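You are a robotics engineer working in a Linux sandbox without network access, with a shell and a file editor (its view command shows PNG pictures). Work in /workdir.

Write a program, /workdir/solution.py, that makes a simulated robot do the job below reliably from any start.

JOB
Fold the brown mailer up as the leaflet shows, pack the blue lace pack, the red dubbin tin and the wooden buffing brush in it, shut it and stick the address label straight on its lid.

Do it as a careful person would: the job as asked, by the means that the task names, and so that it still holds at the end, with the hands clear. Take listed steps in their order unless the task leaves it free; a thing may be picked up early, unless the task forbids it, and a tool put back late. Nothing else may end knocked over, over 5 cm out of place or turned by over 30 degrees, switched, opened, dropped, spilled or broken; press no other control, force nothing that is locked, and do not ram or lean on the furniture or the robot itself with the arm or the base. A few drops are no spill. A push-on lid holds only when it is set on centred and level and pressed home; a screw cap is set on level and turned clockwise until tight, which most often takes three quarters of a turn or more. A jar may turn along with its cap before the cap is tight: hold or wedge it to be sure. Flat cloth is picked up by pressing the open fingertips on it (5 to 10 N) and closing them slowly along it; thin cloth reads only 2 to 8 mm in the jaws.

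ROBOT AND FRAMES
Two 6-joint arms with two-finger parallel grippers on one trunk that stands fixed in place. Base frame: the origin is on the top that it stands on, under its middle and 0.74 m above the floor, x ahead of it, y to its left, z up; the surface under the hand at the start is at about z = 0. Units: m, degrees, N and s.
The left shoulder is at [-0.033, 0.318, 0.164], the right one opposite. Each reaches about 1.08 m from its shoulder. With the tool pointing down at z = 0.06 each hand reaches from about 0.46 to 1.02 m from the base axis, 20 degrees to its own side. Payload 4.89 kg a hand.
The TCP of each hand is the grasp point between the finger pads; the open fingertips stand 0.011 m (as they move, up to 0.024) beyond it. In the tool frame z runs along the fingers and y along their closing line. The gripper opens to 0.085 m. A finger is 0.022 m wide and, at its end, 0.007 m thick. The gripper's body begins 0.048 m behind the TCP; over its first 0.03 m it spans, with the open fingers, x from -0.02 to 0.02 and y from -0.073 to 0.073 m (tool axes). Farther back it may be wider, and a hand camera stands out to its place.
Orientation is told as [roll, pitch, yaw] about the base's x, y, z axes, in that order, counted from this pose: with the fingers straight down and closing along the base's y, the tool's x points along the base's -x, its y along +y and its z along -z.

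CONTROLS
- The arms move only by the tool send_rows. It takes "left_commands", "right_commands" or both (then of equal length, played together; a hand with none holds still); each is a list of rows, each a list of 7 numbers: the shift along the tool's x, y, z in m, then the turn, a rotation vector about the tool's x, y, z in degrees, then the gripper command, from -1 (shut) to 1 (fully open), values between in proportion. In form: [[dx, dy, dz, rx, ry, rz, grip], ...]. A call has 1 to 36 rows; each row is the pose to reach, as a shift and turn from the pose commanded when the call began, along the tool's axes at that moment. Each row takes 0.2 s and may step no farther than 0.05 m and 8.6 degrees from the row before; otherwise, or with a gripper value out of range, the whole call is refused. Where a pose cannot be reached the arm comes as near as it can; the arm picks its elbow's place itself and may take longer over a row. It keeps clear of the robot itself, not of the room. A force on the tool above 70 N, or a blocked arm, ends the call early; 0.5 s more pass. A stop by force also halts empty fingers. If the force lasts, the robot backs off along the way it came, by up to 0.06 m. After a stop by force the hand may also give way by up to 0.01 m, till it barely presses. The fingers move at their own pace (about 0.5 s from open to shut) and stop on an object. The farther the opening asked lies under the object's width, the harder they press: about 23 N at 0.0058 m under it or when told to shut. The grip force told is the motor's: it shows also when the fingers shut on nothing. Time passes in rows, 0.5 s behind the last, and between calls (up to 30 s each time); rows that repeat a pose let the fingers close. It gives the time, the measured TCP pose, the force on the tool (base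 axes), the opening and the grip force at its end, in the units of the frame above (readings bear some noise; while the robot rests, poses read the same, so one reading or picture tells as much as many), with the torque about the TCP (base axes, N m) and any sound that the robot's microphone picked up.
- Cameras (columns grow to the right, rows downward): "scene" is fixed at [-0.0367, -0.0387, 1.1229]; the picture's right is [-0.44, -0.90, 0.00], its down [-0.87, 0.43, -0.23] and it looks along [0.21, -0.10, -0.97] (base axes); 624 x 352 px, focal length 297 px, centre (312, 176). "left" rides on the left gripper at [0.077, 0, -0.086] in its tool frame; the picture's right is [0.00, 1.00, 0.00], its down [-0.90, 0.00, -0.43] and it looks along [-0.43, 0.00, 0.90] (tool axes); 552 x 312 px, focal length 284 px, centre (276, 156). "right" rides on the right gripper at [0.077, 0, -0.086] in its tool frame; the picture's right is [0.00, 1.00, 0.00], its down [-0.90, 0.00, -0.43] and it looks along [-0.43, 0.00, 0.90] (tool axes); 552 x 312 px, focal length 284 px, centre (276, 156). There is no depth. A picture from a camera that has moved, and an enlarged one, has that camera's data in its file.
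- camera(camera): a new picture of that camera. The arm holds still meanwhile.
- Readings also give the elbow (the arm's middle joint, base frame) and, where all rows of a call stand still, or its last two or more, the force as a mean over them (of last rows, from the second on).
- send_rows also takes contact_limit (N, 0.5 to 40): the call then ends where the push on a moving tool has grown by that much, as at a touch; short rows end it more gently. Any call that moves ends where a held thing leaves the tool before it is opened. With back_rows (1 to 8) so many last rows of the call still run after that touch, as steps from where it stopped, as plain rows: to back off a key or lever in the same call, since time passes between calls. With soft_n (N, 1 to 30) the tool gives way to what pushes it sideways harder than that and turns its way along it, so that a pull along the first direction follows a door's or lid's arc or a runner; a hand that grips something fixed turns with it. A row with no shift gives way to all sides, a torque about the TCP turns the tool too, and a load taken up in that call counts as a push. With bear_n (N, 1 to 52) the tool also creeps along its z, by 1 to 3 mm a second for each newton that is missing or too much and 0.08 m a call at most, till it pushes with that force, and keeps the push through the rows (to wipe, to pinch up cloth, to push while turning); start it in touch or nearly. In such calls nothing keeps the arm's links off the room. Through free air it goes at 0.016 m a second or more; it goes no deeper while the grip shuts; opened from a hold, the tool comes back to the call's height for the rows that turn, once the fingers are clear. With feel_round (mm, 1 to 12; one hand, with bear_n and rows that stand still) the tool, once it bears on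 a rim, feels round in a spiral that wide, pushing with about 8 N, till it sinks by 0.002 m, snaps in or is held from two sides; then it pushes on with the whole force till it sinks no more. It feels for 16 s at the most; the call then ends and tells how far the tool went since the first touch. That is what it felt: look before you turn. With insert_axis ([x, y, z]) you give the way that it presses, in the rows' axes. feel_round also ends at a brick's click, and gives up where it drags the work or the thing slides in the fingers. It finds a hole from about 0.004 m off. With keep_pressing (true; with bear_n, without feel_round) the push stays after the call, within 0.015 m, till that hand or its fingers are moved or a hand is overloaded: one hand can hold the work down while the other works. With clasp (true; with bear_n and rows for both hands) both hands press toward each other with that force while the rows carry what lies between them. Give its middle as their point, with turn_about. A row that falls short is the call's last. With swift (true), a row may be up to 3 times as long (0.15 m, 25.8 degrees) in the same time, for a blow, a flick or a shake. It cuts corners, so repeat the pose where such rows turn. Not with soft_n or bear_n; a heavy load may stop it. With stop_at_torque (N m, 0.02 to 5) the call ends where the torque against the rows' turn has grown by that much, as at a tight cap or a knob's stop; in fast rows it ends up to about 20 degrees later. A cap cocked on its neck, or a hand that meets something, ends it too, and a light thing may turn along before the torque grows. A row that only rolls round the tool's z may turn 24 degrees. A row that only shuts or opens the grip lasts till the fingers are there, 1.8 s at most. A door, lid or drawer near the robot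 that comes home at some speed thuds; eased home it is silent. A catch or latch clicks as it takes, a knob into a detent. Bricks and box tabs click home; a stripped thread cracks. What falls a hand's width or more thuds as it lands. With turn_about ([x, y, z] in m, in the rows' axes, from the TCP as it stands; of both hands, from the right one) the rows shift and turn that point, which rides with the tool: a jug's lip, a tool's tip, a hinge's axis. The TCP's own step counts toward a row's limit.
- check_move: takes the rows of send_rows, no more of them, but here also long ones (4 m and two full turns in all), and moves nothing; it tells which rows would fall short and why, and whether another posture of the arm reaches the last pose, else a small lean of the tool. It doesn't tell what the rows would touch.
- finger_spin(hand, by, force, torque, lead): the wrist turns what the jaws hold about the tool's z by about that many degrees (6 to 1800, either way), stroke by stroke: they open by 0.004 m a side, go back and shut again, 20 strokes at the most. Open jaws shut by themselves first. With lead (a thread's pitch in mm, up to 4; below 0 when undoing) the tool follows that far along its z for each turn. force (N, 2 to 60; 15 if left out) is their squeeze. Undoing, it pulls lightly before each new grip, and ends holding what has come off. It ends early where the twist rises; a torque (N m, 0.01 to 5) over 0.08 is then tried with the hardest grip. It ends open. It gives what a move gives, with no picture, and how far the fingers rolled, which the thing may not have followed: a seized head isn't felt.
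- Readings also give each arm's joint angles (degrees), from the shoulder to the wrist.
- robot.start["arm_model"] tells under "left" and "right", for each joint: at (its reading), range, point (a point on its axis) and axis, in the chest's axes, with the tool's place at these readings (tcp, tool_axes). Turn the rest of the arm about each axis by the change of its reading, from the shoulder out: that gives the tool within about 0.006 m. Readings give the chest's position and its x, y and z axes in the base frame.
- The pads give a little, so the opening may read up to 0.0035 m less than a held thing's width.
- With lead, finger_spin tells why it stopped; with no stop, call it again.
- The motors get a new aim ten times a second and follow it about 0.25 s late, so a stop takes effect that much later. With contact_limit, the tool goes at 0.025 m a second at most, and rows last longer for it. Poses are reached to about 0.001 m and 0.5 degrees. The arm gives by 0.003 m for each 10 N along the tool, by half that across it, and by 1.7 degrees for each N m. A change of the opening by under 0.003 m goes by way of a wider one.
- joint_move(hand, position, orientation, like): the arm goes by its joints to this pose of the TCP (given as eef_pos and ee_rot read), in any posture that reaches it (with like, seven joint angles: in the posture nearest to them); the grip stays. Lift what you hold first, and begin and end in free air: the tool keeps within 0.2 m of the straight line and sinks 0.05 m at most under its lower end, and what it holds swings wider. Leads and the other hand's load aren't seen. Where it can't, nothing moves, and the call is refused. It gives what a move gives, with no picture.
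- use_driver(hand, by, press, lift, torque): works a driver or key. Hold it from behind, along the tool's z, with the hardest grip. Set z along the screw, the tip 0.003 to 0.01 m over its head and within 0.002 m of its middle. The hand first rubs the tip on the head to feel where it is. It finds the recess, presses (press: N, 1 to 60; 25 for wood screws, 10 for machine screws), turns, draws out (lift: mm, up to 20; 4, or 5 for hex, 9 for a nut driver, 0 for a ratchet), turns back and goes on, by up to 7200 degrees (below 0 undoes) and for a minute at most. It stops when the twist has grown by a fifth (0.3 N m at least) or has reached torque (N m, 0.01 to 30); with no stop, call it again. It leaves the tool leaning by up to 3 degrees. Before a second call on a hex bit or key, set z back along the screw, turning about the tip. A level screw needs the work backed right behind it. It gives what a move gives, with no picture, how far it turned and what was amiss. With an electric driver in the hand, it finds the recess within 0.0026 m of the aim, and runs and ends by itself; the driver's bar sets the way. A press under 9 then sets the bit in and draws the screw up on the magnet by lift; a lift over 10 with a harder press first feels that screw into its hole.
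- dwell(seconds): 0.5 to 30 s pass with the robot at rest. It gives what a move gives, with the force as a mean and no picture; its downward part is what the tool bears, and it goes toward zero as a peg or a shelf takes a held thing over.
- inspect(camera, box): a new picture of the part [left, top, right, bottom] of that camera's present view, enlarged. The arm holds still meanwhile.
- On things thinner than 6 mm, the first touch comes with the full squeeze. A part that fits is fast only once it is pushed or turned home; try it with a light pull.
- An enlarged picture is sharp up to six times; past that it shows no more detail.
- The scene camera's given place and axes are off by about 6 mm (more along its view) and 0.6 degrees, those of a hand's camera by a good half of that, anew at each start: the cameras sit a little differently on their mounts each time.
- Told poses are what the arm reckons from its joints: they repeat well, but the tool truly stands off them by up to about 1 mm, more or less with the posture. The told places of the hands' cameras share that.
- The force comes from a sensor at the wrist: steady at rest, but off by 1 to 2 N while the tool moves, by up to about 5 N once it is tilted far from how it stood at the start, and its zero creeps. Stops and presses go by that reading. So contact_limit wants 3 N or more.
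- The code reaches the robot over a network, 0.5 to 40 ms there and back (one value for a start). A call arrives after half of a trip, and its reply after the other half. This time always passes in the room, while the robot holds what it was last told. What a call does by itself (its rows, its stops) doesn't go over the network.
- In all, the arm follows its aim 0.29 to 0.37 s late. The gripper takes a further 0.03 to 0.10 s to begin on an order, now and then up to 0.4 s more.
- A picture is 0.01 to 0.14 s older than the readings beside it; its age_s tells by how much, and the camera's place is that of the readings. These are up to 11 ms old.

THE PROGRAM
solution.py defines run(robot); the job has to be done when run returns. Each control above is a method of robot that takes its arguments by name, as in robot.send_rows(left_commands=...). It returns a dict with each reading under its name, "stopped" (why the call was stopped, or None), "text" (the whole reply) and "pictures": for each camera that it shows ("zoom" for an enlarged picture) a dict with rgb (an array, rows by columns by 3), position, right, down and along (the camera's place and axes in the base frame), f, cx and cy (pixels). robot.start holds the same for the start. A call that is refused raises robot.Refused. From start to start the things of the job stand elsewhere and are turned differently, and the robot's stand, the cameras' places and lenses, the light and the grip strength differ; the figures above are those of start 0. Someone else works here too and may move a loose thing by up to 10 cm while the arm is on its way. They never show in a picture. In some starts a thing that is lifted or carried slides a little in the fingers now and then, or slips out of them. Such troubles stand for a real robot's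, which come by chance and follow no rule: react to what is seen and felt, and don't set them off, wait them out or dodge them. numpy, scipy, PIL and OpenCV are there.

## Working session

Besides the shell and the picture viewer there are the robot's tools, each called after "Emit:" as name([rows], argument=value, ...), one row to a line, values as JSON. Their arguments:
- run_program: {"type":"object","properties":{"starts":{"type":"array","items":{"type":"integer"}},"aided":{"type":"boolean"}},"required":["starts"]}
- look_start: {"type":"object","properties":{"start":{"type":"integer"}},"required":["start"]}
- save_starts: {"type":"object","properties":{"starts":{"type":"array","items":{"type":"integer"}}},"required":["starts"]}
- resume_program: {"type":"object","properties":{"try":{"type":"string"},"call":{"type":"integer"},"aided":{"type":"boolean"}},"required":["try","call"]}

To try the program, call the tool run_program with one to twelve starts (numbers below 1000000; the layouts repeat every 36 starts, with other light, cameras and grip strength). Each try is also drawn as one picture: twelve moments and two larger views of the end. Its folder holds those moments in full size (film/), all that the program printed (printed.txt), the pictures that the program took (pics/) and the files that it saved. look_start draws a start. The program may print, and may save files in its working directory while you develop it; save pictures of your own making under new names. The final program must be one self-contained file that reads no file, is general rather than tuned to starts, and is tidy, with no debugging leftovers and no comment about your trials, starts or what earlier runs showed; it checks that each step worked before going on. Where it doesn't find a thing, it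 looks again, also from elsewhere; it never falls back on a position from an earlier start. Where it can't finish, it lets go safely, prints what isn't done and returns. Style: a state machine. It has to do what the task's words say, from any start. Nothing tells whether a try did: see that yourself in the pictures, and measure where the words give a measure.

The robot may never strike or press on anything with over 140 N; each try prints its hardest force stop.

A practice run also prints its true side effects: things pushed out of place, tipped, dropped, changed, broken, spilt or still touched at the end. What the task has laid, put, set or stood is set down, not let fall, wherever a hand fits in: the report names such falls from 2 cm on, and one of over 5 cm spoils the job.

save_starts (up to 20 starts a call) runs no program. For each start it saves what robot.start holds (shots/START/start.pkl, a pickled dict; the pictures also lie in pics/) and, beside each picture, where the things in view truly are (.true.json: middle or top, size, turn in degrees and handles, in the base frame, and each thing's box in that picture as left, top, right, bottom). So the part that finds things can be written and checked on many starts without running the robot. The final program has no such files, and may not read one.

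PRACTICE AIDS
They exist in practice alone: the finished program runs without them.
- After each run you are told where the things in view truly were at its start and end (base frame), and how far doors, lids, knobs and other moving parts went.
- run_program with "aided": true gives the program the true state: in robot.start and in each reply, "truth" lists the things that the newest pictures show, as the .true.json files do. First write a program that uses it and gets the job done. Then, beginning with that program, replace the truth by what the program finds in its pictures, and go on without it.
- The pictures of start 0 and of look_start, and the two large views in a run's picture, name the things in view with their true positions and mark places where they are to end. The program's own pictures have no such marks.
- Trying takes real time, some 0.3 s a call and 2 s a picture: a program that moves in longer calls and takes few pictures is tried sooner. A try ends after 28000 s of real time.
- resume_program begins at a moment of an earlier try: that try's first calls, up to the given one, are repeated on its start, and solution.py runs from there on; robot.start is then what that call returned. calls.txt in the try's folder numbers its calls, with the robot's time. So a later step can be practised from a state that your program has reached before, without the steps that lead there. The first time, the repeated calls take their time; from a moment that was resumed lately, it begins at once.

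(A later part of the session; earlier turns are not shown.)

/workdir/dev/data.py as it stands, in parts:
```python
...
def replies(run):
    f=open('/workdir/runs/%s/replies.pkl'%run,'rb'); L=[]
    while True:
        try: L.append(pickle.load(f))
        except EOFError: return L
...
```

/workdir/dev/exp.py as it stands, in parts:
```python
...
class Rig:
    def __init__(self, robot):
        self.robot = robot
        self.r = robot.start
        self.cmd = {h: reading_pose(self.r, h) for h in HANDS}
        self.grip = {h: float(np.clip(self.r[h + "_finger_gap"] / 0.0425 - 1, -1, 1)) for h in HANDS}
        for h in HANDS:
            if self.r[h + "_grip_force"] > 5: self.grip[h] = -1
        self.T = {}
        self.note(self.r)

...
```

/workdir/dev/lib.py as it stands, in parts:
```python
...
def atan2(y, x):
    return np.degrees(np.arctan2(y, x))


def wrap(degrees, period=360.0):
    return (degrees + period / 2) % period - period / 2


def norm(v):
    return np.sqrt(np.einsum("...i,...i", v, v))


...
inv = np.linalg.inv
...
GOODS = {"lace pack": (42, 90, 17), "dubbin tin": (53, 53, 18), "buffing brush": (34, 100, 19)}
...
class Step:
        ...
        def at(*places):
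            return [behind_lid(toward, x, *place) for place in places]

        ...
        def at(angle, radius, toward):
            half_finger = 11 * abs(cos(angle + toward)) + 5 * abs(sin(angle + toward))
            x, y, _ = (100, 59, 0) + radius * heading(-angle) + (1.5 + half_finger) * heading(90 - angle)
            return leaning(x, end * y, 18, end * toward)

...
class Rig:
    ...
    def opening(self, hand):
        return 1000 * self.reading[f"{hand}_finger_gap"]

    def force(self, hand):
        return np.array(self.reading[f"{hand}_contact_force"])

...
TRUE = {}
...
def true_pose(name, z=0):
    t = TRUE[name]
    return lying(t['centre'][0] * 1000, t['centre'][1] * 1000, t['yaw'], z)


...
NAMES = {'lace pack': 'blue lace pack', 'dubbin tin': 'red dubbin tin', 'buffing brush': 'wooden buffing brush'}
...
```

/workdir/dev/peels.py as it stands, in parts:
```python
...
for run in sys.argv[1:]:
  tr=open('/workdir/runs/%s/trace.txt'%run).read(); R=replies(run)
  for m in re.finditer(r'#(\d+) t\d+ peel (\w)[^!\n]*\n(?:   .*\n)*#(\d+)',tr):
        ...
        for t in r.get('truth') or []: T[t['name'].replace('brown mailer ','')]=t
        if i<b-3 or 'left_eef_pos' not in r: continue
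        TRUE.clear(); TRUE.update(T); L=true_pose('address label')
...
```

```bash
cd /workdir; cat src/c_strokes.py
```

```text
# --------------------------------------------------------------------------
# What the hands do, in the mailer's frame
# --------------------------------------------------------------------------

class Stroke:
    """One hand's way through a step: named legs, each a list of (pose, finger gap).
    It begins and ends in free air. It needs the table under the points `bears` and none under
    `voids`. `fetch` is a stroke in the base frame by which the hand first gets what it brings."""

    def __init__(self, cost=0.0, bears=(), voids=(), **legs):
        self.cost, self.legs = cost, legs
        self.bears, self.voids = np.reshape(bears, (-1, 3)), np.reshape(voids, (-1, 3))
        self.hands, self.fetch = HANDS, None

    def after(self, fetch, hand, cost):
        stroke = self.changed(np.eye(4), cost=cost)
        stroke.hands, stroke.fetch = (hand,), fetch
        return stroke

    def only_presses(self):
        return list(self.legs) == ["come", "on", "leave"]

    def keys(self, names=None):
        return [key for name, leg in self.legs.items() if names is None or name in names for key in leg]

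    def changed(self, before, after=np.eye(4), cost=0.0):
        legs = {name: [(before @ T @ after, gap) for T, gap in leg] for name, leg in self.legs.items()}
        return Stroke(self.cost + cost, apply(before, self.bears), apply(before, self.voids), **legs)

    def on_side(self, s):
        """This stroke, laid out for the right side, on side s."""
        return self if s > 0 else self.changed(FLIP_X, FLIP_Y)

    def either_way(self, cost=0.0):
        """This stroke, and the same with the camera on the other side."""
        return [self, self.changed(np.eye(4), lying(0, 0, 180), cost)]


class Step:
    """The ways to do a step: strokes for the working hand and, for each job of the
    other hand, its strokes and the legs of the work that it lasts through (None for all).
    `changes` are the folds that the mailer goes through, by (leg, key) of the work."""

    def __init__(self, name, folds, work, changes, cost=0.0, **helps):
        self.name, self.work, self.cost, self.helps = name, work, cost, helps
        shapes = {moment: {**folds, **change} for moment, change in changes.items()}
        self.result = list(changes.values())[-1]
        self.before = standing_boxes([folds])
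        self.moments = {moment: standing_boxes([shape]) for moment, shape in shapes.items()}
        self.rims = [mailer_rim(shape) for shape in shapes.values()]

    def boxes_in(self, legs):
        """The mailer's blocks all through these legs of the work (None for all)."""
        during = [box for (leg, _), boxes in self.moments.items() if not legs or leg in legs for box in boxes]
        return list({box.frame.tobytes(): box for box in during}.values()) or self.before

    def only(self, work):
        step = copy.copy(self)
        step.work = [work]
        return step


END = ("leave", -1)


def key(tip, camera, lean=0.0, toward=0.0, gap=0.0):
    return tool(tip, camera, lean, toward, gap), gap


def presses(x, y, camera, z=CARD, above=45.0, lean=0.0, toward=0.0, gap=OPEN):
    """Fingertips pressed on the card."""
    tip = np.array([x, y, z]) + bool(lean) * 11 * (sin(lean) * Z - cos(lean) * heading(toward))
    over, near, on = (key(tip + h * Z, camera, lean, toward, gap) for h in (above, 8, 0))
    return Stroke(2 * lean, (x, y, 0), come=[over, near], on=[on], leave=[near, over]).either_way()


def front_pinches(places, roll=0, bears=(), heel=185, height=44):
    """The front wall taken from above at these (x, lean along it), to tip the mailer's
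    right side up by `roll` about a line that lies `heel` from its middle."""
    strokes = []
    for x, lean in places:
        over, astride, down = (key((x, y, z), 0, lean, 0, 60) for y, z in ((-68, 100), (-68, 60), (-58.9, height)))
        legs = dict(come=[over, astride, down], shut=[(down[0], 0.0)])
        if roll:
            legs["tip"] = [(hinge((-heel * np.sign(roll), 0, 0), Y, -roll) @ down[0], 0.0)]
        strokes += Stroke(2 * abs(lean), bears, **legs, leave=[astride, over]).either_way()
    return strokes


def edge_pushes(x, y, outward, z, rim):
    """Fingers that push an edge at (x, y), and the frames that the mailer goes through then.
    Open fingers push it straight on. Pushed off its middle by shut fingers, it swings about a
    point on the other side of its middle, the farther off the more its weight is spread."""
    middle, along = rim.mean(0) * (1, 1, 0), heading(outward + 90)
    lever, spread = ((x, y, 0) - middle) @ along, 0.87 * np.mean(norm(rim[rim[:, 2] < CARD] - middle) ** 2)
    if x * y:
        gap, motion = 0.0, hinge(middle - spread / lever * along, Z, np.clip(lever / 14, -10, 10) * np.arange(8))
    else:
        gap, motion = 75.0, pose(np.outer(-20 * np.arange(8), heading(outward)))
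    over, near, on, push, off = (key((x, y, z + up) + out * heading(outward), outward, gap=gap)
                                 for out, up in ((22, 45), (22, 8), (22, 0), (11, 0), (22, 3)))
    stroke = Stroke(0, (x, y, 0), come=[over, near], on=[on], push=[push], leave=[off, over])
    return [(way, motion[None]) for way in stroke.either_way()]


CREEP = 0.84  # the share of their way that the card follows pressed fingertips


def slides(x, y):
    """Fingertips that press on the card at (x, y) and draw it any way; it trails a little behind them."""
    shifts = np.array([np.outer(18 * np.arange(8), heading(way)) for way in range(0, 360, 30)])
    turns = np.cross((x, y - 66, 0), shifts)[..., 2] / 3300
    return [(stroke, pose(shifts) @ hinge((x, y, 0), Z, turns)) for stroke in presses(x, y, 90 * (x == 0), gap=0.0)]


def shoves(folds):
    """The ways to move the flat blank or the shut box: (stroke, the motions that it can give)."""
    if folds:
        edges = [(x, 60.5 * s, 90 * s, 50) for x in (-80, 0, 80) for s in (-1, 1)] + [(105, 0, 0, 50), (-105, 0, 180, 50)]
        places = []
    else:
        right = [(88, 280, 0), (152, 176, -37), (225, 54.5, 90), (225, -54.5, 270), (154, -95, 0), (263, 30, 0)]
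        edges = [(0, -135.5, 270, 0), (0, 321, 90, 0)]
        edges += [(s * x, y, 90 - s * (90 - outward), 0) for x, y, outward in right for s in (1, -1)]
        places = [(0, 235), (0, -95), (220, 0), (-220, 0)]
    return ([shove for edge in edges for shove in edge_pushes(*edge, mailer_rim(folds))]
            + [shove for place in places for shove in slides(*place)])


def drag_grips(folds):
    """The holds for the half-made box: a pinch on its front wall, and a press on a flat side flap."""
    flaps = [220 * s for side, s in SIDES.items() if f"{side} outer wall" not in folds]
    return front_pinches([(-65, 0), (65, 0)], height=54) + [grip for x in flaps for grip in presses(x, 0, 0, gap=0.0)]


def under_panel(crease, outward, angle, radius, below):
    """A point on the outer side of a panel that is folded up by angle."""
    along, up = cos(angle) * outward + sin(angle) * Z, cos(angle) * Z - sin(angle) * outward
    return np.asarray(crease, float) + radius * along - below * up


def front_wall_steps(folds):
    """One fingertip lifts the edge a little by friction and hands it over to the flank of the
    other. Both then fold the wall well past upright, so that it springs back to nearly upright."""
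    def flanks(first, second):
        """The hand with its two fingers' leading corners at these (y, z)."""
        (y, z), (dy, dz) = np.add(first, second) / 2, np.subtract(first, second)
        turn = rot(Z, atan2(dy, 56)) @ rot(Y, -atan2(dz, 56))
        return pose((55, y, z), turn) @ tool((0, -11, 0), 270, gap=50), 50.0

    def level(y, z):
        return flanks((y, z), (y, z))

    def behind(angle, radius=58):
        return level(*under_panel((0, -58.9, 1.5), -Y, angle, radius, 1.5)[1:])

    edge = -135.5
    stroke = Stroke(
        bears=(55, -100, 0),
        come=[level(-110, 45), level(-85, 10)],
        on=[level(-85, CARD)],
        aside=[level(-85, 10), flanks((edge - 8, 10), (edge - 15, 11)), flanks((edge - 8, 2), (edge - 15, 3))],
        lift=[flanks((edge + a, za), (edge + b, zb)) for a, za, b, zb in
              ((-7, 0, -14, 1), (5, 0, -2, 1), (5, 0, -2, 1), (5, 4, -2, 1), (5, 9, -2, 1), (5, 9, 5, 1),
               (-1, 9, 7, 1), (0, 9, 8, 9))],
        fold=[level(-58.9 - 70 * cos(a) - 1.5 * sin(a), 75 * sin(a) - 7) for a in (15, 25, 35, 45, 55, 65)]
        + [behind(a) for a in (75, 90, 105, 120, 132, 143)] + [behind(153, 56)],
        leave=[behind(a) for a in (120, 95, 70, 55)] + [behind(58, 115)])
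    work = [way for each in (stroke, stroke.on_side(-1), stroke.changed(pose(-55 * X), cost=20)) for way in each.either_way()]
    hold = [way.on_side(s) for s in (1, -1) for x, lean, toward, gap in
            ((45, 0, 0, OPEN), (45, 18, 90, OPEN), (72, 25, 0, 0), (72, 30, 45, 0), (72, 35, 90, 0), (10, 32, 60, 0))
            for way in presses(x, 36 - lean / 8, 90, lean=lean, toward=toward, gap=gap)]
    changes = {moment: {"front wall": a} for moment, a in ((("fold", 1), 20), (("fold", -1), 145), (END, 80))}
    return [Step("front wall", folds, work, changes, hold=(hold, None))]


def behind_lid(toward, x, angle, radius):
    """The shut fingers, leaning toward a heading, with their flank against the outer side of
    the back wall or of what is in line with it."""
    late = min(angle / 60, 1)
    lean = max(40 - angle / 3 + (1 - late) * (10 - toward / 9), 15)
    toward += late * (max(toward, 60) - toward)
    corner = under_panel((x + late * (40 - x), 58.9, 1.5), Y, angle, radius, 1.5)
    return key(corner + 11 * (cos(lean) * heading(toward) - sin(lean) * Z), toward + 180, lean, toward)


LID_EDGE = ((90, 50, 246), (45, 70, 243), (0, 72, 226))  # heading, x and radius of a finger under it


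def flap_holds():
    return [presses(x, y, 0, lean=lean, gap=60)[0].on_side(s) for s in (1, -1)
            for x, y, lean in ((222, 0, 0), (200, 0, 25), (150, -10, 45))]


def lid_lifting_steps(folds):
    """A finger gets under the tuck flap, where that overhangs the table or while the other hand tips the blank.
    It swings the lid and the back wall up with a side flap held down, or less far with the floor held."""
    def strokes(low, top, rest):
        for toward, x, radius in LID_EDGE:
            under, gap = behind_lid(toward, x, low, radius)
            come = [shifted(under, d * heading(toward) + h * Z) for d, h in ((32, 48 - 4.5 * low), (30, 0), (0, 0))]
            yield from Stroke(
                voids=[(x, 59 + radius, 0), come[1][:3, 3]] * (low < 0),
                come=[(T, gap) for T in come],
                rest=[behind_lid(toward, x, 5, radius)],
                lift=[behind_lid(toward, x, a, min(radius, 246 - a / 6)) for a in (*range(15, top, 15), top)],
                leave=[behind_lid(toward, x, a, 247 - a / 7) for a in np.linspace(top - 20, rest - 16, 4)]
                + [behind_lid(toward, x, rest - 14, 300)],
            ).either_way()

    floor_holds = [presses(x, -15, 270, above=100, lean=12, toward=270)[0] for x in (-40, 40)]
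    steps = []
    for (holds, top, rest, cost), s in itertools.product(((flap_holds(), 120, 56, 0), (floor_holds, 100, 40, 120)), (1, -1)):
        changes = {moment: {"back wall": a} for moment, a in
                   ((("lift", 0), 15), (("lift", 3), 60), (("lift", -1), top - 10), (END, rest))}
        tips = front_pinches([(-45, 0), (45, 0), (-45 * s, -20 * s)], 11 * s, [(-150 * s, 205, 0), (-200 * s, 0, 0)])
        for low, helps in ((4, dict(hold=(holds, ("rest", "lift", "leave")), tip=(tips, ("come", "rest")))),
                           (-10, dict(hold=(holds, None)))):
            steps.append(Step("lift lid", folds, [way.on_side(s) for way in strokes(low, top, rest)], changes, cost, **helps))
    return steps


def back_wall_steps(folds, raised):
    """With a side flap held down, the back wall is swung from where it is `raised` to well past upright."""
    work, low = [], max(raised - 18, 6)
    for toward, x, radius in LID_EDGE:
        def at(*places):
            return [behind_lid(toward, x, *place) for place in places]

        work += Stroke(
            come=at((low, 300), (low, radius)),
            fold=at(*[(a, min(radius, 232)) for a in (24, 42, 60, 78, 95) if a > low + 6],
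                    (112, 225), (124, 195), (132, 140), (136, 66), (146, 64), (154, 62)),
            leave=at((134, 68), (128, 140), (120, 200), (108, 235), (90, 245), (74, 250), (72, 295)),
        ).either_way()
    changes = {moment: {"back wall": a} for moment, a in ((("fold", -6), 110), (("fold", -1), 140), (END, 81))}
    return [Step("back wall", folds, [way.on_side(s) for way in work for s in (1, -1)], changes, hold=(flap_holds(), None))]


def leaning(x, y, z, toward=0):
    return key((x, y, z), toward - 90, 48, toward)


def side_holds(s):
    return [(-40 * s, 0), (-65 * s, 0), (-45 * s, -20 * s)]


def ear_steps(folds, side):
    """One hand holds the front wall upright. The other sweeps both ears of a side round with a
    leaning finger, which sets out from behind wherever they may have been bent back to."""
    def ear(end):
        def at(angle, radius, toward):
            half_finger = 11 * abs(cos(angle + toward)) + 5 * abs(sin(angle + toward))
            x, y, _ = (100, 59, 0) + radius * heading(-angle) + (1.5 + half_finger) * heading(90 - angle)
            return leaning(x, end * y, 18, end * toward)

        return [leaning(x, end * y, z, end * 10) for x, y, z in ((185, 125, 35), (104, 128, 18))] + [
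            at(-45, 42, 15), at(0, 46, 15), at(20, 43, 12), at(45, 36, 5), at(70, 34, 0), at(95, 34, -5),
            at(120, 34, -15), at(145, 36, -25), at(165, 38, -30), *3 * [at(180, 38, -30)],
            at(140, 36, -22), at(100, 34, -8), at(60, 36, 0), leaning(185, 0, 40)]

    s = SIDES[side]
    stroke = Stroke(come=[leaning(200, -120, 55, -10)], sweep=ear(-1) + ear(1), leave=[leaning(215, 0, 70)])
    return [Step("ears", folds, [stroke.on_side(s)], {END: {f"{side} {name}": 90 for name in SIDE_PANELS[:2]}},
                 hold=(front_pinches(side_holds(s)), None))]


def side_steps(folds, side):
    """One hand holds the front wall upright and tips the mailer. The other stands the back wall
    up by its wing, gets under the side flap, raises it, rolls the inner wall over with one
    finger, and goes down astride both walls to squeeze them together near the floor."""
    def raising(angle, radius, lean):
        return key(under_panel((103.3, -10, 1.5), X, angle, radius, 8), 270, lean, 0)

    def astride(z, gap, outer=106.0):
        return key((outer - gap / 2, -6, z), 270, gap=gap)

    def rolling(angle, outer):
        x, z = 96.6 - 48 * sin(angle) + 1.5 * cos(angle), 78.5 + 48 * cos(angle) + 1.5 * sin(angle)
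        return astride(z, outer - x, outer)

    s, second = SIDES[side], f"{OTHER[side]} inner wall" in folds
    stroke = Stroke(
        bears=(90, 0, 0),
        come=[leaning(215, 0, 70)],
        stand=[leaning(*place) for place in ((205, 135, 120), (143, 135, 136), (143, 60, 140), (200, 55, 135))
               if not second],
        beside=[leaning(295, -10, 70), leaning(288, -10, 10)],
        under=[leaning(243, -10, 10), raising(14, 140, 45)],
        lift=[raising(a, 143 - a / 5, 55 - a / 2) for a in (28, 42, 56, 70, 84, 96)],
        roll=[rolling(25, 105), rolling(50, 112), rolling(75, 112), rolling(95, 109)]
        + [rolling(a, 106) for a in (115, 135, 150, 160)] + [astride(14, gap) for gap in (25, 21, 17, 13)],
        leave=[key((100, -6, z), 270, gap=35) for z in (14, 110)])
    changes = {("lift", k): {f"{side} outer wall": a} for k, a in ((0, 20), (2, 56), (5, 90))}
    changes[END] = {f"{side} {name}": 90 for name in SIDE_PANELS}
    roll, foot, heel = (9, 95, 105) if second else (7, 200, 185)
    tip = front_pinches(side_holds(s), roll * s, [(-foot * s, 0, 0)], heel)
    return [Step("side", folds, [stroke.on_side(s)], changes, hold=(tip, None))]


def wing_steps(folds, side):
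    """One finger sweeps a wing round, and the other backs the lid for the last of the way."""
    def fingers(x, front, back):
        return key((x, (front + back) / 2, 143), 180, 65, 0, back - front)

    def at(angle, back):
        x, y, _ = (92.3, 59, 0) + 45 * heading(-angle) + 1.5 * heading(90 - angle)
        return fingers(x + 4.6, y - 7 * (angle < 90), back)

    stroke = Stroke(
        come=[fingers(195, 95, 125)],
        fold=[fingers(142, 90, 120), at(0, 95), at(30, 85), at(60, 80), at(90, 78), at(115, 74), at(135, 68),
              at(158, 60.5)],
        leave=[at(120, 78), at(85, 80), fingers(135, 15, 80)])
    s = SIDES[side]
    hold = front_pinches([(-30 * s, 0), (-55 * s, 0), (-45 * s, -20 * s)])
    return [Step("wing", folds, [stroke.on_side(s)], {END: {f"{side} lid wing": 90}}, hold=(hold, None))]


def shutting_steps(folds):
    """The hand creases the tuck flap in a pinch. Astride the lid's corner, one finger then
    guides the flap in behind the front wall while the other brings the lid down."""
    def stroke(x):
        def point(lid, tuck, beyond, off):
            """The point that far beyond the flap's crease, and off the card's outer side."""
            poses = panel_poses({"back wall": 90, "lid": lid, "tuck flap": tuck})
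            return apply(poses["tuck flap" if beyond > 0 else "lid"], (x, 250.5 + beyond, -off))

        def pinch(lid, tuck, beyond=32.0, gap=0.0):
            return key(point(lid, tuck, beyond, -1.5), 180, lid + tuck, 270, gap)

        def front_at(tip, lean, gap):
            return key(tip + rot(X, lean) @ Y * gap / 2, 180, lean, 270, gap)

        def astride(lid, tuck, beyond=47.0):
            front = point(lid, tuck, beyond, 0)
            span = point(lid, tuck, -55, 0) - front
            return front_at(front, atan2(span[2], span[1]), norm(span))

        def closing(lid, lean, off=0.0):
            return front_at(point(lid, 0, -55, off) - rot(X, lean) @ Y * 80, lean, 80)

        return Stroke(
            abs(x),
            come=[pinch(-2, 0, 100, 60)],
            take=[(pinch(-3, 0)[0], 60.0)],
            crease=[pinch(-3, a) for a in (0, 16, 32, 48, 64)],
            ease=[pinch(-3, a) for a in (48, 33)],
            over=[pinch(-3, 33, 85, 30), front_at(point(0, 33, 80, 30), 0, 60), front_at(point(0, 33, 57, 20), -10, 75)],
            guide=[front_at(point(lid, tuck, beyond, off), lean, 75) for lid, tuck, beyond, off, lean in
                   ((2, 36, 56, 5, -10), (8, 58, 54, 2, -10), (14, 78, 53, 0, -10), (26, 90, 51, 0, -5))]
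            + [astride(*angles) for angles in 
               ((39, 97), (45, 110), (49, 118), (58, 118), (69, 117, 39))],
            close=[closing(80, 16), closing(90, 12, -3)],
            leave=[closing(90, 12, 55)])

    work = [way for x in (0, -40) for way in stroke(x).either_way()]
    return [Step("shut", folds, [way.on_side(s) for way in work], {END: {"lid": 90, "tuck flap": 90}},
                 hold=([rim_press().on_side(s)], None)) for s in (1, -1)]


def rim_press():
    """Fingertips pressed on the top of a side wall, clear of the lid's way."""
    over, near, on = (key((x, -5, z), 0, 24, 0, gap=70) for x, z in ((135, 125), (106.5, 88), (106.5, 77.5)))
    return Stroke(0, (90, 0, 0), come=[over, near], on=[on], leave=[near, over])


def goods_grip(name):
    return tool((0, 0, 7), 270, 12, 270, GOODS[name][0])


def goods_picks(name):
    """One of the goods taken across its width, in its own frame. Taken a little askew, it turns into line."""
    grip, wide = goods_grip(name), GOODS[name][0] + 26
    stroke = Stroke(come=[(shifted(grip, 70 * Z), wide), (grip, wide)], leave=[(shifted(grip, 55 * Z), 0.0)])
    if name == "dubbin tin":
        return [stroke.changed(lying(0, 0, turn)) for turn in range(0, 360, 30)]
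    return [stroke.changed(lying(0, 0, turn + askew), cost=8 * abs(askew)) for turn in (0, 180) for askew in (0, -12, 12)]


def goods_placing(name):
    """The hand is too wide to stand upright beside a side wall, so there it leans to the middle."""
    width, (x, y) = GOODS[name][0], PACKED_AT[name]
    s = np.sign(x) * (abs(x) > 30)
    down = pose((x, y, CARD + 0.5)) @ hinge((-s * width / 2, 0, 0), Y, -22 * s) @ goods_grip(name)
    over, low = (shifted(down, (-inward * s, -min(y, 5), up)) for inward, up in ((14, 105), (8, 14)))
    return Stroke(bears=(x, y, 0), come=[(over, 0.0), (low, 0.0)], down=[(down, 0.0)],
                  leave=[(T, width + 7) for T in (down, shifted(down, (-5 * s, 0, 18)), over)])


def label_pinch(aside, camera, bend, rolls=(0, 0, 0), up=0.0):
    """A pinch on the label's free right corner, in the label's frame, with that corner
    bent up and each third of the label's width rolled up."""
    toward = 270 + aside
    T = hinge((0, -LABEL[1] / 6, 0), X, -bend) @ tool((38, -31 - abs(aside) / 12, 0), toward + camera, 90, toward)
    for x, roll in zip(LABEL[0] * np.array([1, -1, -3]) / 6, -np.diff(rolls, append=0)):
        T = hinge((x, 0, 0), Y, -roll) @ T
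    return shifted(T, up * Z), 0.0


def label_peel(aside, camera, bend):
    """One fingertip gets under the label's free edge and lifts it against the other. The
    label holds fast when pulled flat, so it is then peeled off the feeder from one side."""
    pinch, wide = label_pinch(aside, camera, bend)[0], max(33 / cos(bend), 40)
    out = -22 * pinch[:3, 2] - 6 * Y
    lower_tip = apply(hinge((0, -LABEL[1] / 6, 0), X, -bend), (0, -31, -wide / 2))
    under = shifted(pinch, (0, min(19 * cos(bend) / sin(bend) - 49, -35), -19) - lower_tip)
    return Stroke(
        3 * abs(aside) + bend ** 2 / 12,
        come=[(shifted(under, shift), wide) for shift in (out - 22 * pinch[:3, 2] + 8 * Z, out, 0 * out)]
        + [(pinch, 20.0)],
        peel=[label_pinch(aside, camera, bend + 3, rolls) for rolls in ((18, 0, 0), (18, 20, 0), (18, 30, 30))],
        leave=[label_pinch(aside, camera, bend + 3, (10, 30, 30), 85)])


def label_lay(aside, camera):
    """The label is let down flat but for its pinched corner; then the finger is peeled off the glue."""
    steep = 50 + abs(aside) / 4
    laid, opening = label_pinch(aside, camera, steep)[0], np.array([0, sin(steep), cos(steep)])
    return Stroke(
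        come=[label_pinch(aside, camera, 35, up=100)],
        lay=[label_pinch(aside, camera, 35, up=12), (laid, 0.0)],
        free=[(shifted(laid, opening * gap / 2), gap) for gap in (0.0, 24.0)],
        leave=[(shifted(laid, shift), 24.0) for shift in (12 * opening - (0, 20, -2), (0, -18, 50))])


def label_holds(side, place):
    """Fingertips pressed on the label's side away from its pinched corner."""
    return [stroke.on_side(side).changed(place) for lean, toward in ((0, 0), (20, 90), (20, 180))
            for stroke in presses(-28, 14, toward, 0, 50, lean, toward, 0.0)]


def smoothing_steps(folds):
    """The fingertips dab the label down all over."""
    x, y, z = LABEL_AT
    dabs = [(0, 0), (0, 31), (0, -31), (60, 0), (60, 33), (60, -33)]
    stroke = Stroke(bears=(x, y, 0), come=[key((x, y, z + 50), 90)],
                    dabs=[key((x, y + dy, z), 90, gap=gap) for gap, dy in dabs],
                    leave=[key((x, y, z + 50), 90, gap=60)])
    crosswise = stroke.changed(hinge(LABEL_AT, Z, 90))
    return [Step("smooth", folds, stroke.either_way() + crosswise.either_way(), {END: {"smoothing": True}})]
```

```bash
cd /workdir; grep -n "crack" runs/*/trace.txt | head -20; cd dev; cat > picks.py <<'E'
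"""picks.py RUN..: what happened at each pick"""
import sys,re
from lib import *
from data import replies,at
V=lambda v:','.join('%.0f'%x for x in v)
def show(run,verbose=False):
    R=replies(run); L=open('/workdir/runs/%s/trace.txt'%run).read().split('\n')
    calls=open('/workdir/runs/%s/calls.txt'%run).read().split('\n')
    heads=[(int(m.group(1)),m.group(2),l) for l in L for m in [re.match(r'#(\d+) t\d+ (\w+)',l)] if m]
    for k,(c,name,l) in enumerate(heads):
        if name!='pick': continue
        hand='left' if ' pick l' in l else 'right'; end=heads[k+1][0]; T={}
        rows=[]
        for i,r in enumerate(R[:end+1]):
            for t in r.get('truth') or []: T[t['name']]=t
            if i<c or 'left_eef_pos' not in r: continue
            TRUE.clear(); TRUE.update(T); P=at(r,hand)
            n=min(NAMES,key=lambda n: norm(true_pose(NAMES[n])[:3,3]-P[:3,3]) if NAMES[n] in T and n in GOODS else 1e9)
            Q=inv(true_pose(NAMES[n]))@P
            if P[2,3]<110: rows.append('#%d %s(%s y%.0f) g%.1f f%.0f F%s %s%s'%(i+1,n[:2],V(Q[:3,3]),wrap(atan2(Q[1,1],Q[0,1]),180),1000*r[hand+'_finger_gap'],r[hand+'_grip_force'],V(r[hand+'_contact_force']),r.get('heard',''),' STOP' if r.get('stopped') else ''))
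        print(run[4:],hand[0],' | '.join(rows[-3:]))
for run in sys.argv[1:]: show(run)
E
python picks.py 085_start150 085_start154 085_start155 085_start157 085_start167 085_start171 085_start172 085_start162 085_start166
```

```text
runs/085_start150/trace.txt:45:   #295 heard crack
runs/085_start154/trace.txt:47:   #306 heard crack
start150 r #294 la(-2,2,40 y90) g68.0 f0 F-0,-0,-0  | #295 la(-2,-1,40 y-89) g38.0 f38 F1,-0,3  | #296 la(-3,-0,94 y-89) g38.0 f39 F0,-1,-1 crack
start150 r #317 du(2,1,37 y31) g78.8 f0 F0,-0,0  | #318 du(0,-0,37 y31) g52.4 f42 F0,0,0  | #319 du(-1,0,92 y30) g52.4 f42 F2,1,-1 
start150 r #339 bu(-3,0,40 y90) g60.0 f0 F1,-0,-0  | #340 bu(-3,0,40 y90) g34.0 f42 F1,-1,-0  | #341 bu(-2,-1,96 y90) g34.0 f42 F0,-0,-2 
start154 r #306 la(-3,2,38 y89) g68.5 f0 F1,-1,0  | #307 la(-3,-0,39 y89) g37.2 f42 F0,-1,1 crack | #308 la(-3,0,92 y89) g36.9 f42 F0,-1,-1 
start154 r #326 du(1,1,35 y-16) g79.7 f0 F0,-1,-1  | #327 du(-1,1,36 y-15) g52.7 f41 F-0,-0,3  | #328 du(-0,-0,91 y-15) g52.7 f41 F0,-0,-1 
start154 r #344 bu(-1,-0,39 y-78) g60.1 f0 F1,-1,-1  | #345 bu(-0,1,38 y89) g34.4 f42 F1,-1,0  | #346 bu(-0,1,93 y89) g34.4 f42 F1,-1,-1 
start155 r #234 la(-5,-1,36 y-90) g68.4 f0 F0,1,1  | #235 la(-6,-1,37 y-90) g38.4 f36 F-0,1,2  | #236 la(-6,-1,91 y-90) g38.4 f37 F1,0,-0 
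start155 r #263 du(-0,1,104 y-15) g79.6 f0 F0,-2,0  | #266 du(16,54,35 y-10) g79.6 f0 F-0,-1,1  | #267 du(3,56,35 y-9) g0.0 f30 F0,-1,2 
start155 r #282 du(-0,2,36 y-10) g79.2 f0 F0,-1,1  | #283 du(-0,2,37 y-10) g52.4 f40 F-0,-2,3  | #284 du(0,2,91 y-10) g52.4 f40 F-0,-2,-0 
start155 l #303 bu(-7,2,39 y90) g60.0 f0 F-0,0,0  | #304 bu(-6,1,39 y90) g34.0 f39 F0,-0,0  | #305 bu(-6,0,94 y90) g34.0 f39 F-0,0,-1 
start157 r #285 la(4,-1,39 y78) g68.9 f0 F-0,0,-1  | #286 la(3,1,39 y88) g42.0 f23 F-0,0,-1  | #287 la(4,0,93 y88) g42.0 f22 F-0,1,-1 
start157 r #312 du(1,0,107 y-11) g79.2 f0 F-1,0,-1  | #315 du(15,26,37 y-12) g79.2 f0 F-1,1,0  | #316 du(1,35,37 y-1) g0.0 f18 F-1,1,-0 
start157 r #330 du(0,2,37 y-1) g78.8 f0 F-1,1,-0  | #331 du(0,2,37 y-1) g52.7 f23 F-1,1,-0  | #332 du(0,2,92 y-1) g52.7 f23 F-1,1,-1 
start157 r #349 bu(-3,2,39 y-90) g60.5 f0 F-0,1,1  | #350 bu(-3,1,39 y-90) g34.0 f22 F-0,1,1  | #351 bu(-3,1,95 y-90) g34.0 f23 F-1,1,-0 
start167 r #329 la(2,-1,39 y78) g68.3 f0 F1,0,-0  | #330 la(2,-1,40 y84) g43.6 f22 F0,0,-0  | #331 la(2,-1,94 y84) g43.6 f23 F1,0,-0 
start167 r #346 la(2,-0,34 y-89) g68.0 f0 F1,1,-0  | #347 la(2,-0,34 y-89) g41.6 f23 F1,0,0  | #348 la(2,1,89 y-89) g41.6 f23 F1,0,-1 
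start167 r #364 du(0,-2,105 y31) g79.5 f0 F0,-0,-0  | #367 du(12,67,35 y29) g79.2 f0 F1,0,0  | #368 du(5,63,35 y29) g0.0 f15 F1,-0,-0 
start167 r #383 du(-1,-2,36 y30) g79.2 f0 F1,-0,0  | #384 du(0,-1,36 y29) g52.5 f23 F1,-1,0  | #385 du(0,-1,91 y29) g52.5 f22 F1,-0,-1 
start167 r #404 bu(3,-1,38 y90) g60.4 f0 F1,0,-0  | #405 bu(4,1,38 y90) g34.0 f23 F1,-0,-1  | #406 bu(4,0,93 y90) g34.0 f23 F1,0,-1 
start171 r #282 la(4,-0,39 y-89) g68.4 f0 F1,0,-0  | #283 la(4,0,39 y-90) g40.4 f32 F0,0,2  | #284 la(4,-0,94 y-90) g40.4 f32 F0,-1,-1 
start171 r #313 du(-0,-1,37 y-22) g79.2 f0 F1,0,-0  | #314 du(-0,-1,37 y-22) g52.8 f32 F1,1,0  | #315 du(0,-1,92 y-23) g52.8 f33 F1,0,-0 
start171 l #353 la(555,-241,98 y15) g78.8 f0 F-1,-0,-0 
start172 r #267 la(4,-29,44 y-89) g68.8 f3 F-0,3,8  | #268 la(4,-23,48 y-86) g48.8 f0 F-1,-1,3  STOP
start162 r #388 la(-3,-2,38 y-78) g68.9 f0 F0,0,1  | #389 la(-6,0,38 y-90) g41.2 f30 F0,-0,-0  | #390 la(-7,0,93 y-90) g41.2 f30 F0,-0,-1 
start162 r #411 du(2,-2,36 y57) g78.7 f0 F-0,-0,1  | #412 du(3,-1,36 y57) g52.9 f31 F0,-1,1  | #413 du(3,-2,91 y57) g52.9 f31 F0,-0,-1 
start162 r #431 bu(4,-0,39 y90) g60.5 f0 F0,0,1  | #432 bu(5,0,39 y90) g33.9 f31 F0,-0,0  | #433 bu(4,1,94 y90) g33.9 f31 F0,1,-1 
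start166 r #327 la(-3,-1,41 y-90) g68.5 f0 F1,0,1  | #328 la(-2,-0,41 y90) g40.0 f32 F0,0,1  | #329 la(-3,-0,95 y90) g40.0 f32 F1,0,0 
start166 r #345 du(1,-1,38 y-36) g78.7 f0 F1,-0,1  | #346 du(0,-0,39 y-36) g52.5 f33 F1,-0,1  | #347 du(-1,-0,93 y-36) g52.5 f33 F1,0,0 
start166 r #365 bu(-2,-2,41 y90) g60.0 f0 F1,0,1  | #366 bu(-2,-0,41 y-89) g33.9 f33 F1,0,2  | #367 bu(-2,0,96 y90) g33.9 f33 F0,0,0 
```

```bash
cd /workdir; for r in 162 169 178; do echo == $r; grep -v "held thing\| plan @" runs/085_start$r/trace.txt | cut -c1-170 | awk '/lift_lid/{exit} {print}'; done; cat dev/rolls.py | head -30
```

```text
== 162
#0 t0 survey table -140,-970,665,1020 walls -1000,-995,690,1045 ['-40,885', '175,890'] l(-2,1,-0) b(-2,1,-0) f(-0,0,0) lp(-1,-0,-1) dt(-1,0,-32) bb(-1,0,-0) @110,-203,-11
#40 t116 drag r@ to 56,-210,-99 p1 c0
#50 t158 drag l_ to -39,-238,-101 p2 c0
#63 t186 front_wall r ERR(-1,-3,0) p4 c0
#84 t228 verify !!Trouble: the step 'front wall' did not work [] p5 c1
#91 t234 recover p0 c0
#93 t234 drag l@ to -39,-232,-103 p1 c0
#103 t278 front_wall r ERR(0,-3,-1) p4 c0
#123 t319 verify !!Trouble: the step 'front wall' did not work [] ERR(2,-1,-1) p5 c2
#130 t325 recover ERR(2,-1,-1) p0 c0
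#132 t325 drag l@ to -25,-248,-112 p2 c0
#144 t368 front_wall r ERR(-1,-3,-0) p4 c0
#162 t406 verify fw=87 rfe=-13 lfe=-13 p4 c1
#169 t409 drag r> to 315,-207,79 p2 c0
== 169
#0 t0 survey table -140,-970,670,1025 walls -1000,-995,695,1050 ['-30,890', '210,890'] l(-2,-5,-0) b(1,1,0) f(-1,3,-0) lp(2,1,0) dt(-0,-0,43) bb(1,2,1) @75,-233,-29 p19 c
#42 t94 drag l_ to 66,-351,-32 p2 c0
   #62 stop: stopped in row 3 (right hand): the force on the tool passed its limit at 70 N (the reading
#56 t142 drag r@ to 39,-270,6 !!Trouble: the arm stopped: stopped in row 3 (right hand): the force on the tool passed its limit at 70 N (the readings a [feel/press/move/s
#62 t162 recover ERR(1,2,-0) p0 c0
#67 t165 drag r@ to 40,-271,6 p2 c0
#79 t207 drag l@ to 45,-170,47 p2 c0
#91 t235 drag l_ to 72,-143,47 p2 c0
#102 t276 drag l@ to 50,-141,47 p2 c0
#113 t302 front_wall l ERR(0,-6,-2) p4 c0
#132 t343 verify !!Trouble: the step 'front wall' did not work [] p5 c2
#139 t350 recover p0 c0
#141 t350 drag r_ to 76,-140,47 p2 c0
#154 t394 front_wall l ERR(1,-5,-3) p4 c0
#172 t434 verify !!Trouble: the step 'front wall' did not work [] p5 c2
#179 t441 recover p0 c0
#181 t441 drag l_ to 100,-120,51 p2 c0
#194 t485 front_wall l ERR(-0,-5,-3) p4 c0
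#212 t524 verify !!Trouble: the step 'front wall' did not work [] p5 c2
#219 t530 recover p0 c0
#221 t530 drag l_ to 111,-151,53 p2 c0
#234 t574 front_wall l ERR(1,-3,-1) p4 c0
#255 t615 verify fw=85 rfe=-9 lfe=-9 p3 c0
#258 t615 drag r> to 289,-163,90 p2 c0
== 178
#0 t0 survey table -90,-925,720,1070 walls -1000,-950,745,1095 ['10,930', '235,940'] l(-1,3,-0) b(1,0,1) f(1,1,-0) lp(2,1,-1) dt(-0,0,5) bb(1,-0,1) @139,-235,-50 p19 c39
#39 t111 drag l_ to 102,-312,-53 p2 c0
#52 t155 drag r@ to 65,-275,-14 p1 c0
#61 t190 drag l@ to 94,-132,45 p2 c0
#73 t230 front_wall l ERR(-0,-3,-1) p4 c0
#93 t304 verify !!Trouble: the step 'front wall' did not work [] p5 c2
#100 t310 recover p0 c0
#102 t310 drag l@ to 48,-131,44 p1 c0
#111 t351 front_wall l ERR(-3,-6,-4) p4 c0
#130 t392 verify !!Trouble: the step 'front wall' did not work [] p5 c2
#137 t398 recover p0 c0
#139 t398 drag l_ to 78,-132,48 p2 c0
#152 t443 front_wall l ERR(-1,-3,-1) p4 c0
#170 t483 verify !!Trouble: the step 'front wall' did not work [] p5 c2
#177 t489 recover p0 c0
#179 t489 drag r_ to 100,-131,49 p2 c0
#192 t534 front_wall l ERR(-3,-5,-4) p4 c1
#210 t574 verify fw=84 rfe=-5 lfe=-5 p3 c0
#213 t574 drag l> to 214,-162,-32 p2 c0
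import sys
from lib import *
from data import replies,at
V=lambda v:','.join('%.0f'%x for x in v)
for run in sys.argv[1:]:
    R=replies(run); T={}; out=None
    for i,r in enumerate(R):
        F={t['name'].replace('brown mailer ',''):t for t in r.get('truth') or []}; T.update(F)
        if 'left_eef_pos' not in r or 'brown mailer' not in T: continue
        TRUE.clear(); TRUE.update(T); M=true_pose('brown mailer')
        tips={h:apply(inv(M)@at(r,h),(0,0,finger_length(1000*r[h+'_finger_gap']))) for h in HANDS}
        if out is None:
            for h in HANDS:
                if norm(np.abs(tips[h])-(101,11,125))<8 and r[h+'_finger_gap']<0.003: out='%s #%d hold(%s)'%(run[4:],i,V(tips[OTHER[h]])); H=h; n=0; side='right' if tips[h][0]>0 else 'left'
        else:
            n+=1; s=np.array([SIDES[side],1,1]); g=lambda k:'%.0f'%F[k]['now'] if k in F else '-'
            if n==1 or r.get('heard') or 'force' in (r['stopped'] or '') or tips[H][2]>100:
                out+=' | %s g%.0f F%s o%s t%s i%s b%s%s'%(V(tips[H]*s),1000*r[H+'_finger_gap'],V(M[:3,:3].T@r[H+'_contact_force']*s),g(side+' outer wall'),g(side+' wall top'),g(side+' inner wall'),g('back wall'),' CLICK'*r.get('heard','').count('click'))
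            if tips[H][2]>100: print(out); out=None
```

```bash
cd /workdir; cat src/e_rig.py
```

```text
# --------------------------------------------------------------------------
# Moving the hands
# --------------------------------------------------------------------------

GIVE = 0.3  # mm that the arm yields for each newton along the tool


def command(start, T, gap):
    return [float(value) for value in (*(inv(start) @ T)[:3, 3] / 1000, *turn_between(start, T), 2 * gap / OPEN - 1)]


def is_slight(shortfall):
    short = re.search(r"short by ([\d.]+) m and ([\d.]+)", shortfall)
    return bool(short) and float(short[1]) < 0.011 and float(short[2]) < 5


class Rig:
    """The robot, moved through keys (pose, finger gap) in the base frame."""

    def __init__(self, robot, room):
        self.robot, self.room, self.reading = robot, room, robot.start
        self.aim = {hand: self.at(hand) for hand in HANDS}
        self.gap = {hand: min(self.opening(hand), OPEN) for hand in HANDS}
        self.loads = {}  # hand: (balls in the tool's frame, their radius) for what it carries
        self.heard = ""

    def at(self, hand):
        axes = Rotation.from_euler("xyz", self.reading[f"{hand}_ee_rot"], degrees=True).as_matrix() @ DOWN
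        return pose(1000 * np.array(self.reading[f"{hand}_eef_pos"]), axes)

    def opening(self, hand):
        return 1000 * self.reading[f"{hand}_finger_gap"]

    def force(self, hand):
        return np.array(self.reading[f"{hand}_contact_force"])

    def angles(self, hand):
        read, aimed = np.delete(self.reading[f"{hand}_joint angles"], 2), joints(hand, self.aim[hand], 12)
        read[4] = 180 - read[4] if hand == "left" else read[4]
        return np.where(np.isnan(aimed), read, aimed)

    def balls(self, hand):
        return arm_shape(hand, self.angles(hand), self.gap[hand])[1]

    def send(self, rows, **options):
        """Plays rows {hand: keys}. Returns whether an asked-for touch ended them."""
        while any(rows.values()):
            count = min(np.argmax([norm(turn_between(self.aim[hand], T)) > 165 for T, _ in keys[:36]] + [True])
                        for hand, keys in rows.items())
            commands = {f"{hand}_commands": self.commands(hand, keys[:count]) for hand, keys in rows.items()}
            self.reading = self.robot.send_rows(**commands, **options)
            self.heard += self.reading.get("heard", "")
            stopped = self.reading["stopped"] or next(
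                (text for name, text in self.reading.items() if "out of reach" in name), None)
            if stopped:
                return self.go_on(stopped, rows, count, options)
            rows = {hand: keys[count:] for hand, keys in rows.items()}
        return False

    def go_on(self, stopped, rows, count, options):
        """Deals with a call that ended early. Card that springs off the fingers ends one, and
        so does a row that falls a little short: after these the rows go on."""
        idle = {hand: [(self.aim[hand], self.gap[hand])] for hand in HANDS if hand not in rows}
        self.aim.update({hand: self.at(hand) for hand in (HANDS if self.reading["stopped"] else rows)})
        if "as was asked" in stopped:
            return True
        sprung = "left the tool" in stopped
        if sprung and any(hand in self.loads for hand in rows):
            raise Trouble("what the hand held has slipped out")
        if not sprung and not is_slight(stopped):
            raise (Cramped if "short by" in stopped else Trouble)(f"the arm stopped: {stopped}")
        if any(norm(keys[0][0][:3, 3] - self.aim[hand][:3, 3]) > 2 for hand, keys in idle.items()):
            self.move(idle, 60)
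        done = int(re.search(r"\d+|$", stopped)[0] or count) - sprung
        rest = {hand: keys[done:] for hand, keys in rows.items()}
        self.gap.update({hand: keys[0][1] for hand, keys in rest.items() if keys})
        return self.move(rest, 245, **options)

    def commands(self, hand, keys):
        start, rows = self.aim[hand], []
        for T, gap in keys:
            if abs(gap - self.gap[hand]) > 3.2 or gap == 0:
                self.gap[hand] = gap
            rows.append(command(start, T, self.gap[hand]))
            self.aim[hand] = T
        return rows

    def rehearse(self, hand, keys):
        """Asks the robot whether it would take a hand through these keys."""
        keys = thinned(keys)
        rows = [command(self.aim[hand], *keys[k]) for k in np.linspace(0, len(keys) - 1, min(len(keys), 36), dtype=int)]
        for name, text in self.robot.check_move(**{f"{hand}_commands": rows}).items():
            if "fall short" in name and not is_slight(text):
                raise Cramped(f"the arm would stop: {text}")

    def move(self, ways, speed=100.0, settle=0, **options):
        """Moves the hands together through their keys {hand: keys}, at up to speed mm/s."""
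        rows = {hand: [(self.aim[hand], self.gap[hand])] for hand in ways}
        for keys in zip(*ways.values()):
            pairs = [(rows[hand][-1], end) for hand, end in zip(ways, keys)]
            need = max(max(norm(B[:3, 3] - A[:3, 3]) / (0.2 * speed), norm(turn_between(A, B)) / 8.2)
                       for (A, _), (B, _) in pairs)
            count = max(1, int(np.ceil(need - 1e-6)))
            for hand, ((A, a), (B, b)) in zip(ways, pairs):
                rows[hand] += [(blend(A, B, u), a + u * (b - a)) for u in np.arange(1, count + 1) / count]
        return self.send({hand: keys[1:] + keys[-1:] * settle for hand, keys in rows.items()}, **options)

    def nudge(self, hand, shift, speed=30.0, **options):
        return self.move({hand: [(shifted(self.aim[hand], shift), self.gap[hand])]}, speed, **options)

    def fingers(self, hand, gap):
        self.move({hand: [(self.aim[hand], gap)]}, settle=1)

    def dwell(self, seconds):
        self.reading = self.robot.dwell(seconds=seconds)

    def routes(self, moves, berth):
        """The routes for moves (hand, joint angles, gap) made one after the other, or None."""
        boxes = self.room.card(as_seen=berth < 5)
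        arms = {hand: (self.angles(hand), self.gap[hand]) for hand in HANDS}
        legs = []
        for hand, q, gap in moves:
            other = arm_shape(OTHER[hand], *arms[OTHER[hand]])[1]
            if arms_gap(arm_shape(hand, q, gap)[1], other) < -5:
                return None
            legs.append((hand, arms[hand][0], q, max(gap, arms[hand][1]), other))
            arms[hand] = q, gap
        routes = []
        for hand, start, end, gap, other in legs:
            load = self.loads.get(hand)
            routes.append(find_route(lambda q: self.room.travel_gap(hand, q, gap, other, boxes, load), start, end, berth))
            if routes[-1] is None:
                return None
        return routes

    def follow(self, hand, route, gap):
        poses = arm_shape(hand, route, gap)[0]
        kept = [0]
        for k in range(1, len(poses) - 1):
            A, B = poses[kept[-1]], poses[k + 1]
            if norm(B[:3, 3] - A[:3, 3]) > 96 or norm(turn_between(A, B)) > 16.4 or \
                    np.abs(route[k + 1] - route[kept[-1]])[:5].max() > 14:
                kept.append(k)
        if np.ptp(route, axis=0).max() > 0.01 or gap != self.gap[hand]:
            self.move({hand: [(poses[k], gap) for k in kept[1:] + [-1]]}, 240)

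    def rests(self, hand, balls):
        """Postures in which an arm keeps clear of the other one's balls, the nearest first."""
        now = self.angles(hand)
        postures = np.vstack([now, RESTS + now * (0, 0, 0, 0, 0, 1)])
        boxes = self.room.card()
        clear = self.room.travel_gap(hand, postures[:, None], self.gap[hand], balls, boxes).min(1)
        clear[0] = clear[0] if self.aim[hand][2, 3] > 300 else -np.inf
        cost = cramp(clear, 0) + np.abs(postures - now).max(1)
        return [(hand, postures[k], self.gap[hand]) for k in np.argsort(cost) if np.isfinite(cost[k])]

    def travel(self, strokes, alone=False):
        if not self.try_travel(strokes, alone):
            raise Cramped("the arms find no clear way")

    def try_travel(self, strokes, alone=False):
        """Takes hands through free air to the first of their keys {hand: keys}.
        Unless one is to move alone, a hand without keys gets out of their way."""
        goals = {hand: (hand, joints(hand, keys[0][0], 4), keys[0][1]) for hand, keys in strokes.items()}
        if np.isnan([q for _, q, _ in goals.values()]).any():
            return False
        orders = list(itertools.permutations(goals.values())) if alone or len(goals) == 2 else []
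        for hand in () if alone else goals:
            last = [goals[OTHER[hand]]] if len(goals) == 2 else []
            for rest in self.rests(OTHER[hand], key_balls(hand, strokes[hand]))[:4]:
                orders.append([rest, goals[hand], *last])
                orders += [[aside, rest, goals[hand], *last] for aside in self.rests(hand, arm_shape(*rest)[1][None])[:1]]
        for berth, moves in itertools.product((22, 11, 5, 2), orders):
            routes = self.routes(moves, berth)
            if routes:
                for (hand, _, gap), route in zip(moves, routes):
                    self.follow(hand, route, gap)
                return True
        return False

    def press(self, hand, on, force):
        """Presses the fingertips down with about this force on what is expected at the key `on`."""
        free = self.force(hand)[2]
        self.move({hand: [(shifted(on[0], -GIVE * force * Z), on[1])]}, 30, settle=1)
        for _ in range(6):
            missing = force - (self.force(hand)[2] - free)
            if abs(missing) < 1.5 + 0.15 * force:
                return
            self.nudge(hand, -GIVE * missing * Z, settle=1)
        raise Trouble("the fingers do not bear where they should")

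    def slide(self, hand, keys, force):
        """Moves pressed fingertips along with a steady force, and lifts them off."""
        self.move({hand: keys}, 70, bear_n=force)
        self.nudge(hand, 12 * Z, settle=2)
        self.aim[hand] = self.at(hand)

    def feel(self, hand, on):
        """How much higher than at the key `on` the fingertips meet what is under them."""
        self.press(hand, on, 5)
        return self.at(hand)[2, 3] - on[0][2, 3]

    def back_off(self, hand, wider):
        """Opens a hand that may be touching something, and draws it back and up as far as there is room."""
        def clearance(T, boxes):
            gap = self.room.travel_gap(hand, joints(hand, T, 2), self.gap[hand], self.balls(OTHER[hand]), boxes)
            return np.nan_to_num(gap, nan=-1000, neginf=-1000)

        def attempt(T, gap):
            with contextlib.suppress(Trouble):
                return not self.move({hand: [(T, gap)]}, 60, settle=1)

        self.aim[hand] = self.at(hand)
        if wider and clearance(self.aim[hand], self.room.card()) < 8:
            attempt(self.aim[hand], min(self.opening(hand) + wider, OPEN))
        for _ in range(6):
            here, back = self.aim[hand], -self.aim[hand][:3, 2]
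            ways = [shifted(here, shift) for shift in (30 * back + 4 * Z, 20 * back + 20 * Z, 30 * Z)]
            ways += sorted((shifted(here, 20 * (Z + heading(way))) for way in range(0, 360, 45)),
                           key=lambda T: -clearance(T, []))[:3]
            ways = [T for T in ways if clearance(T, []) > np.clip(clearance(here, []), -100, 0) - 2]
            if clearance(here, self.room.card()) >= 8 or not any(attempt(T, self.gap[hand]) for T in ways):
                break
```

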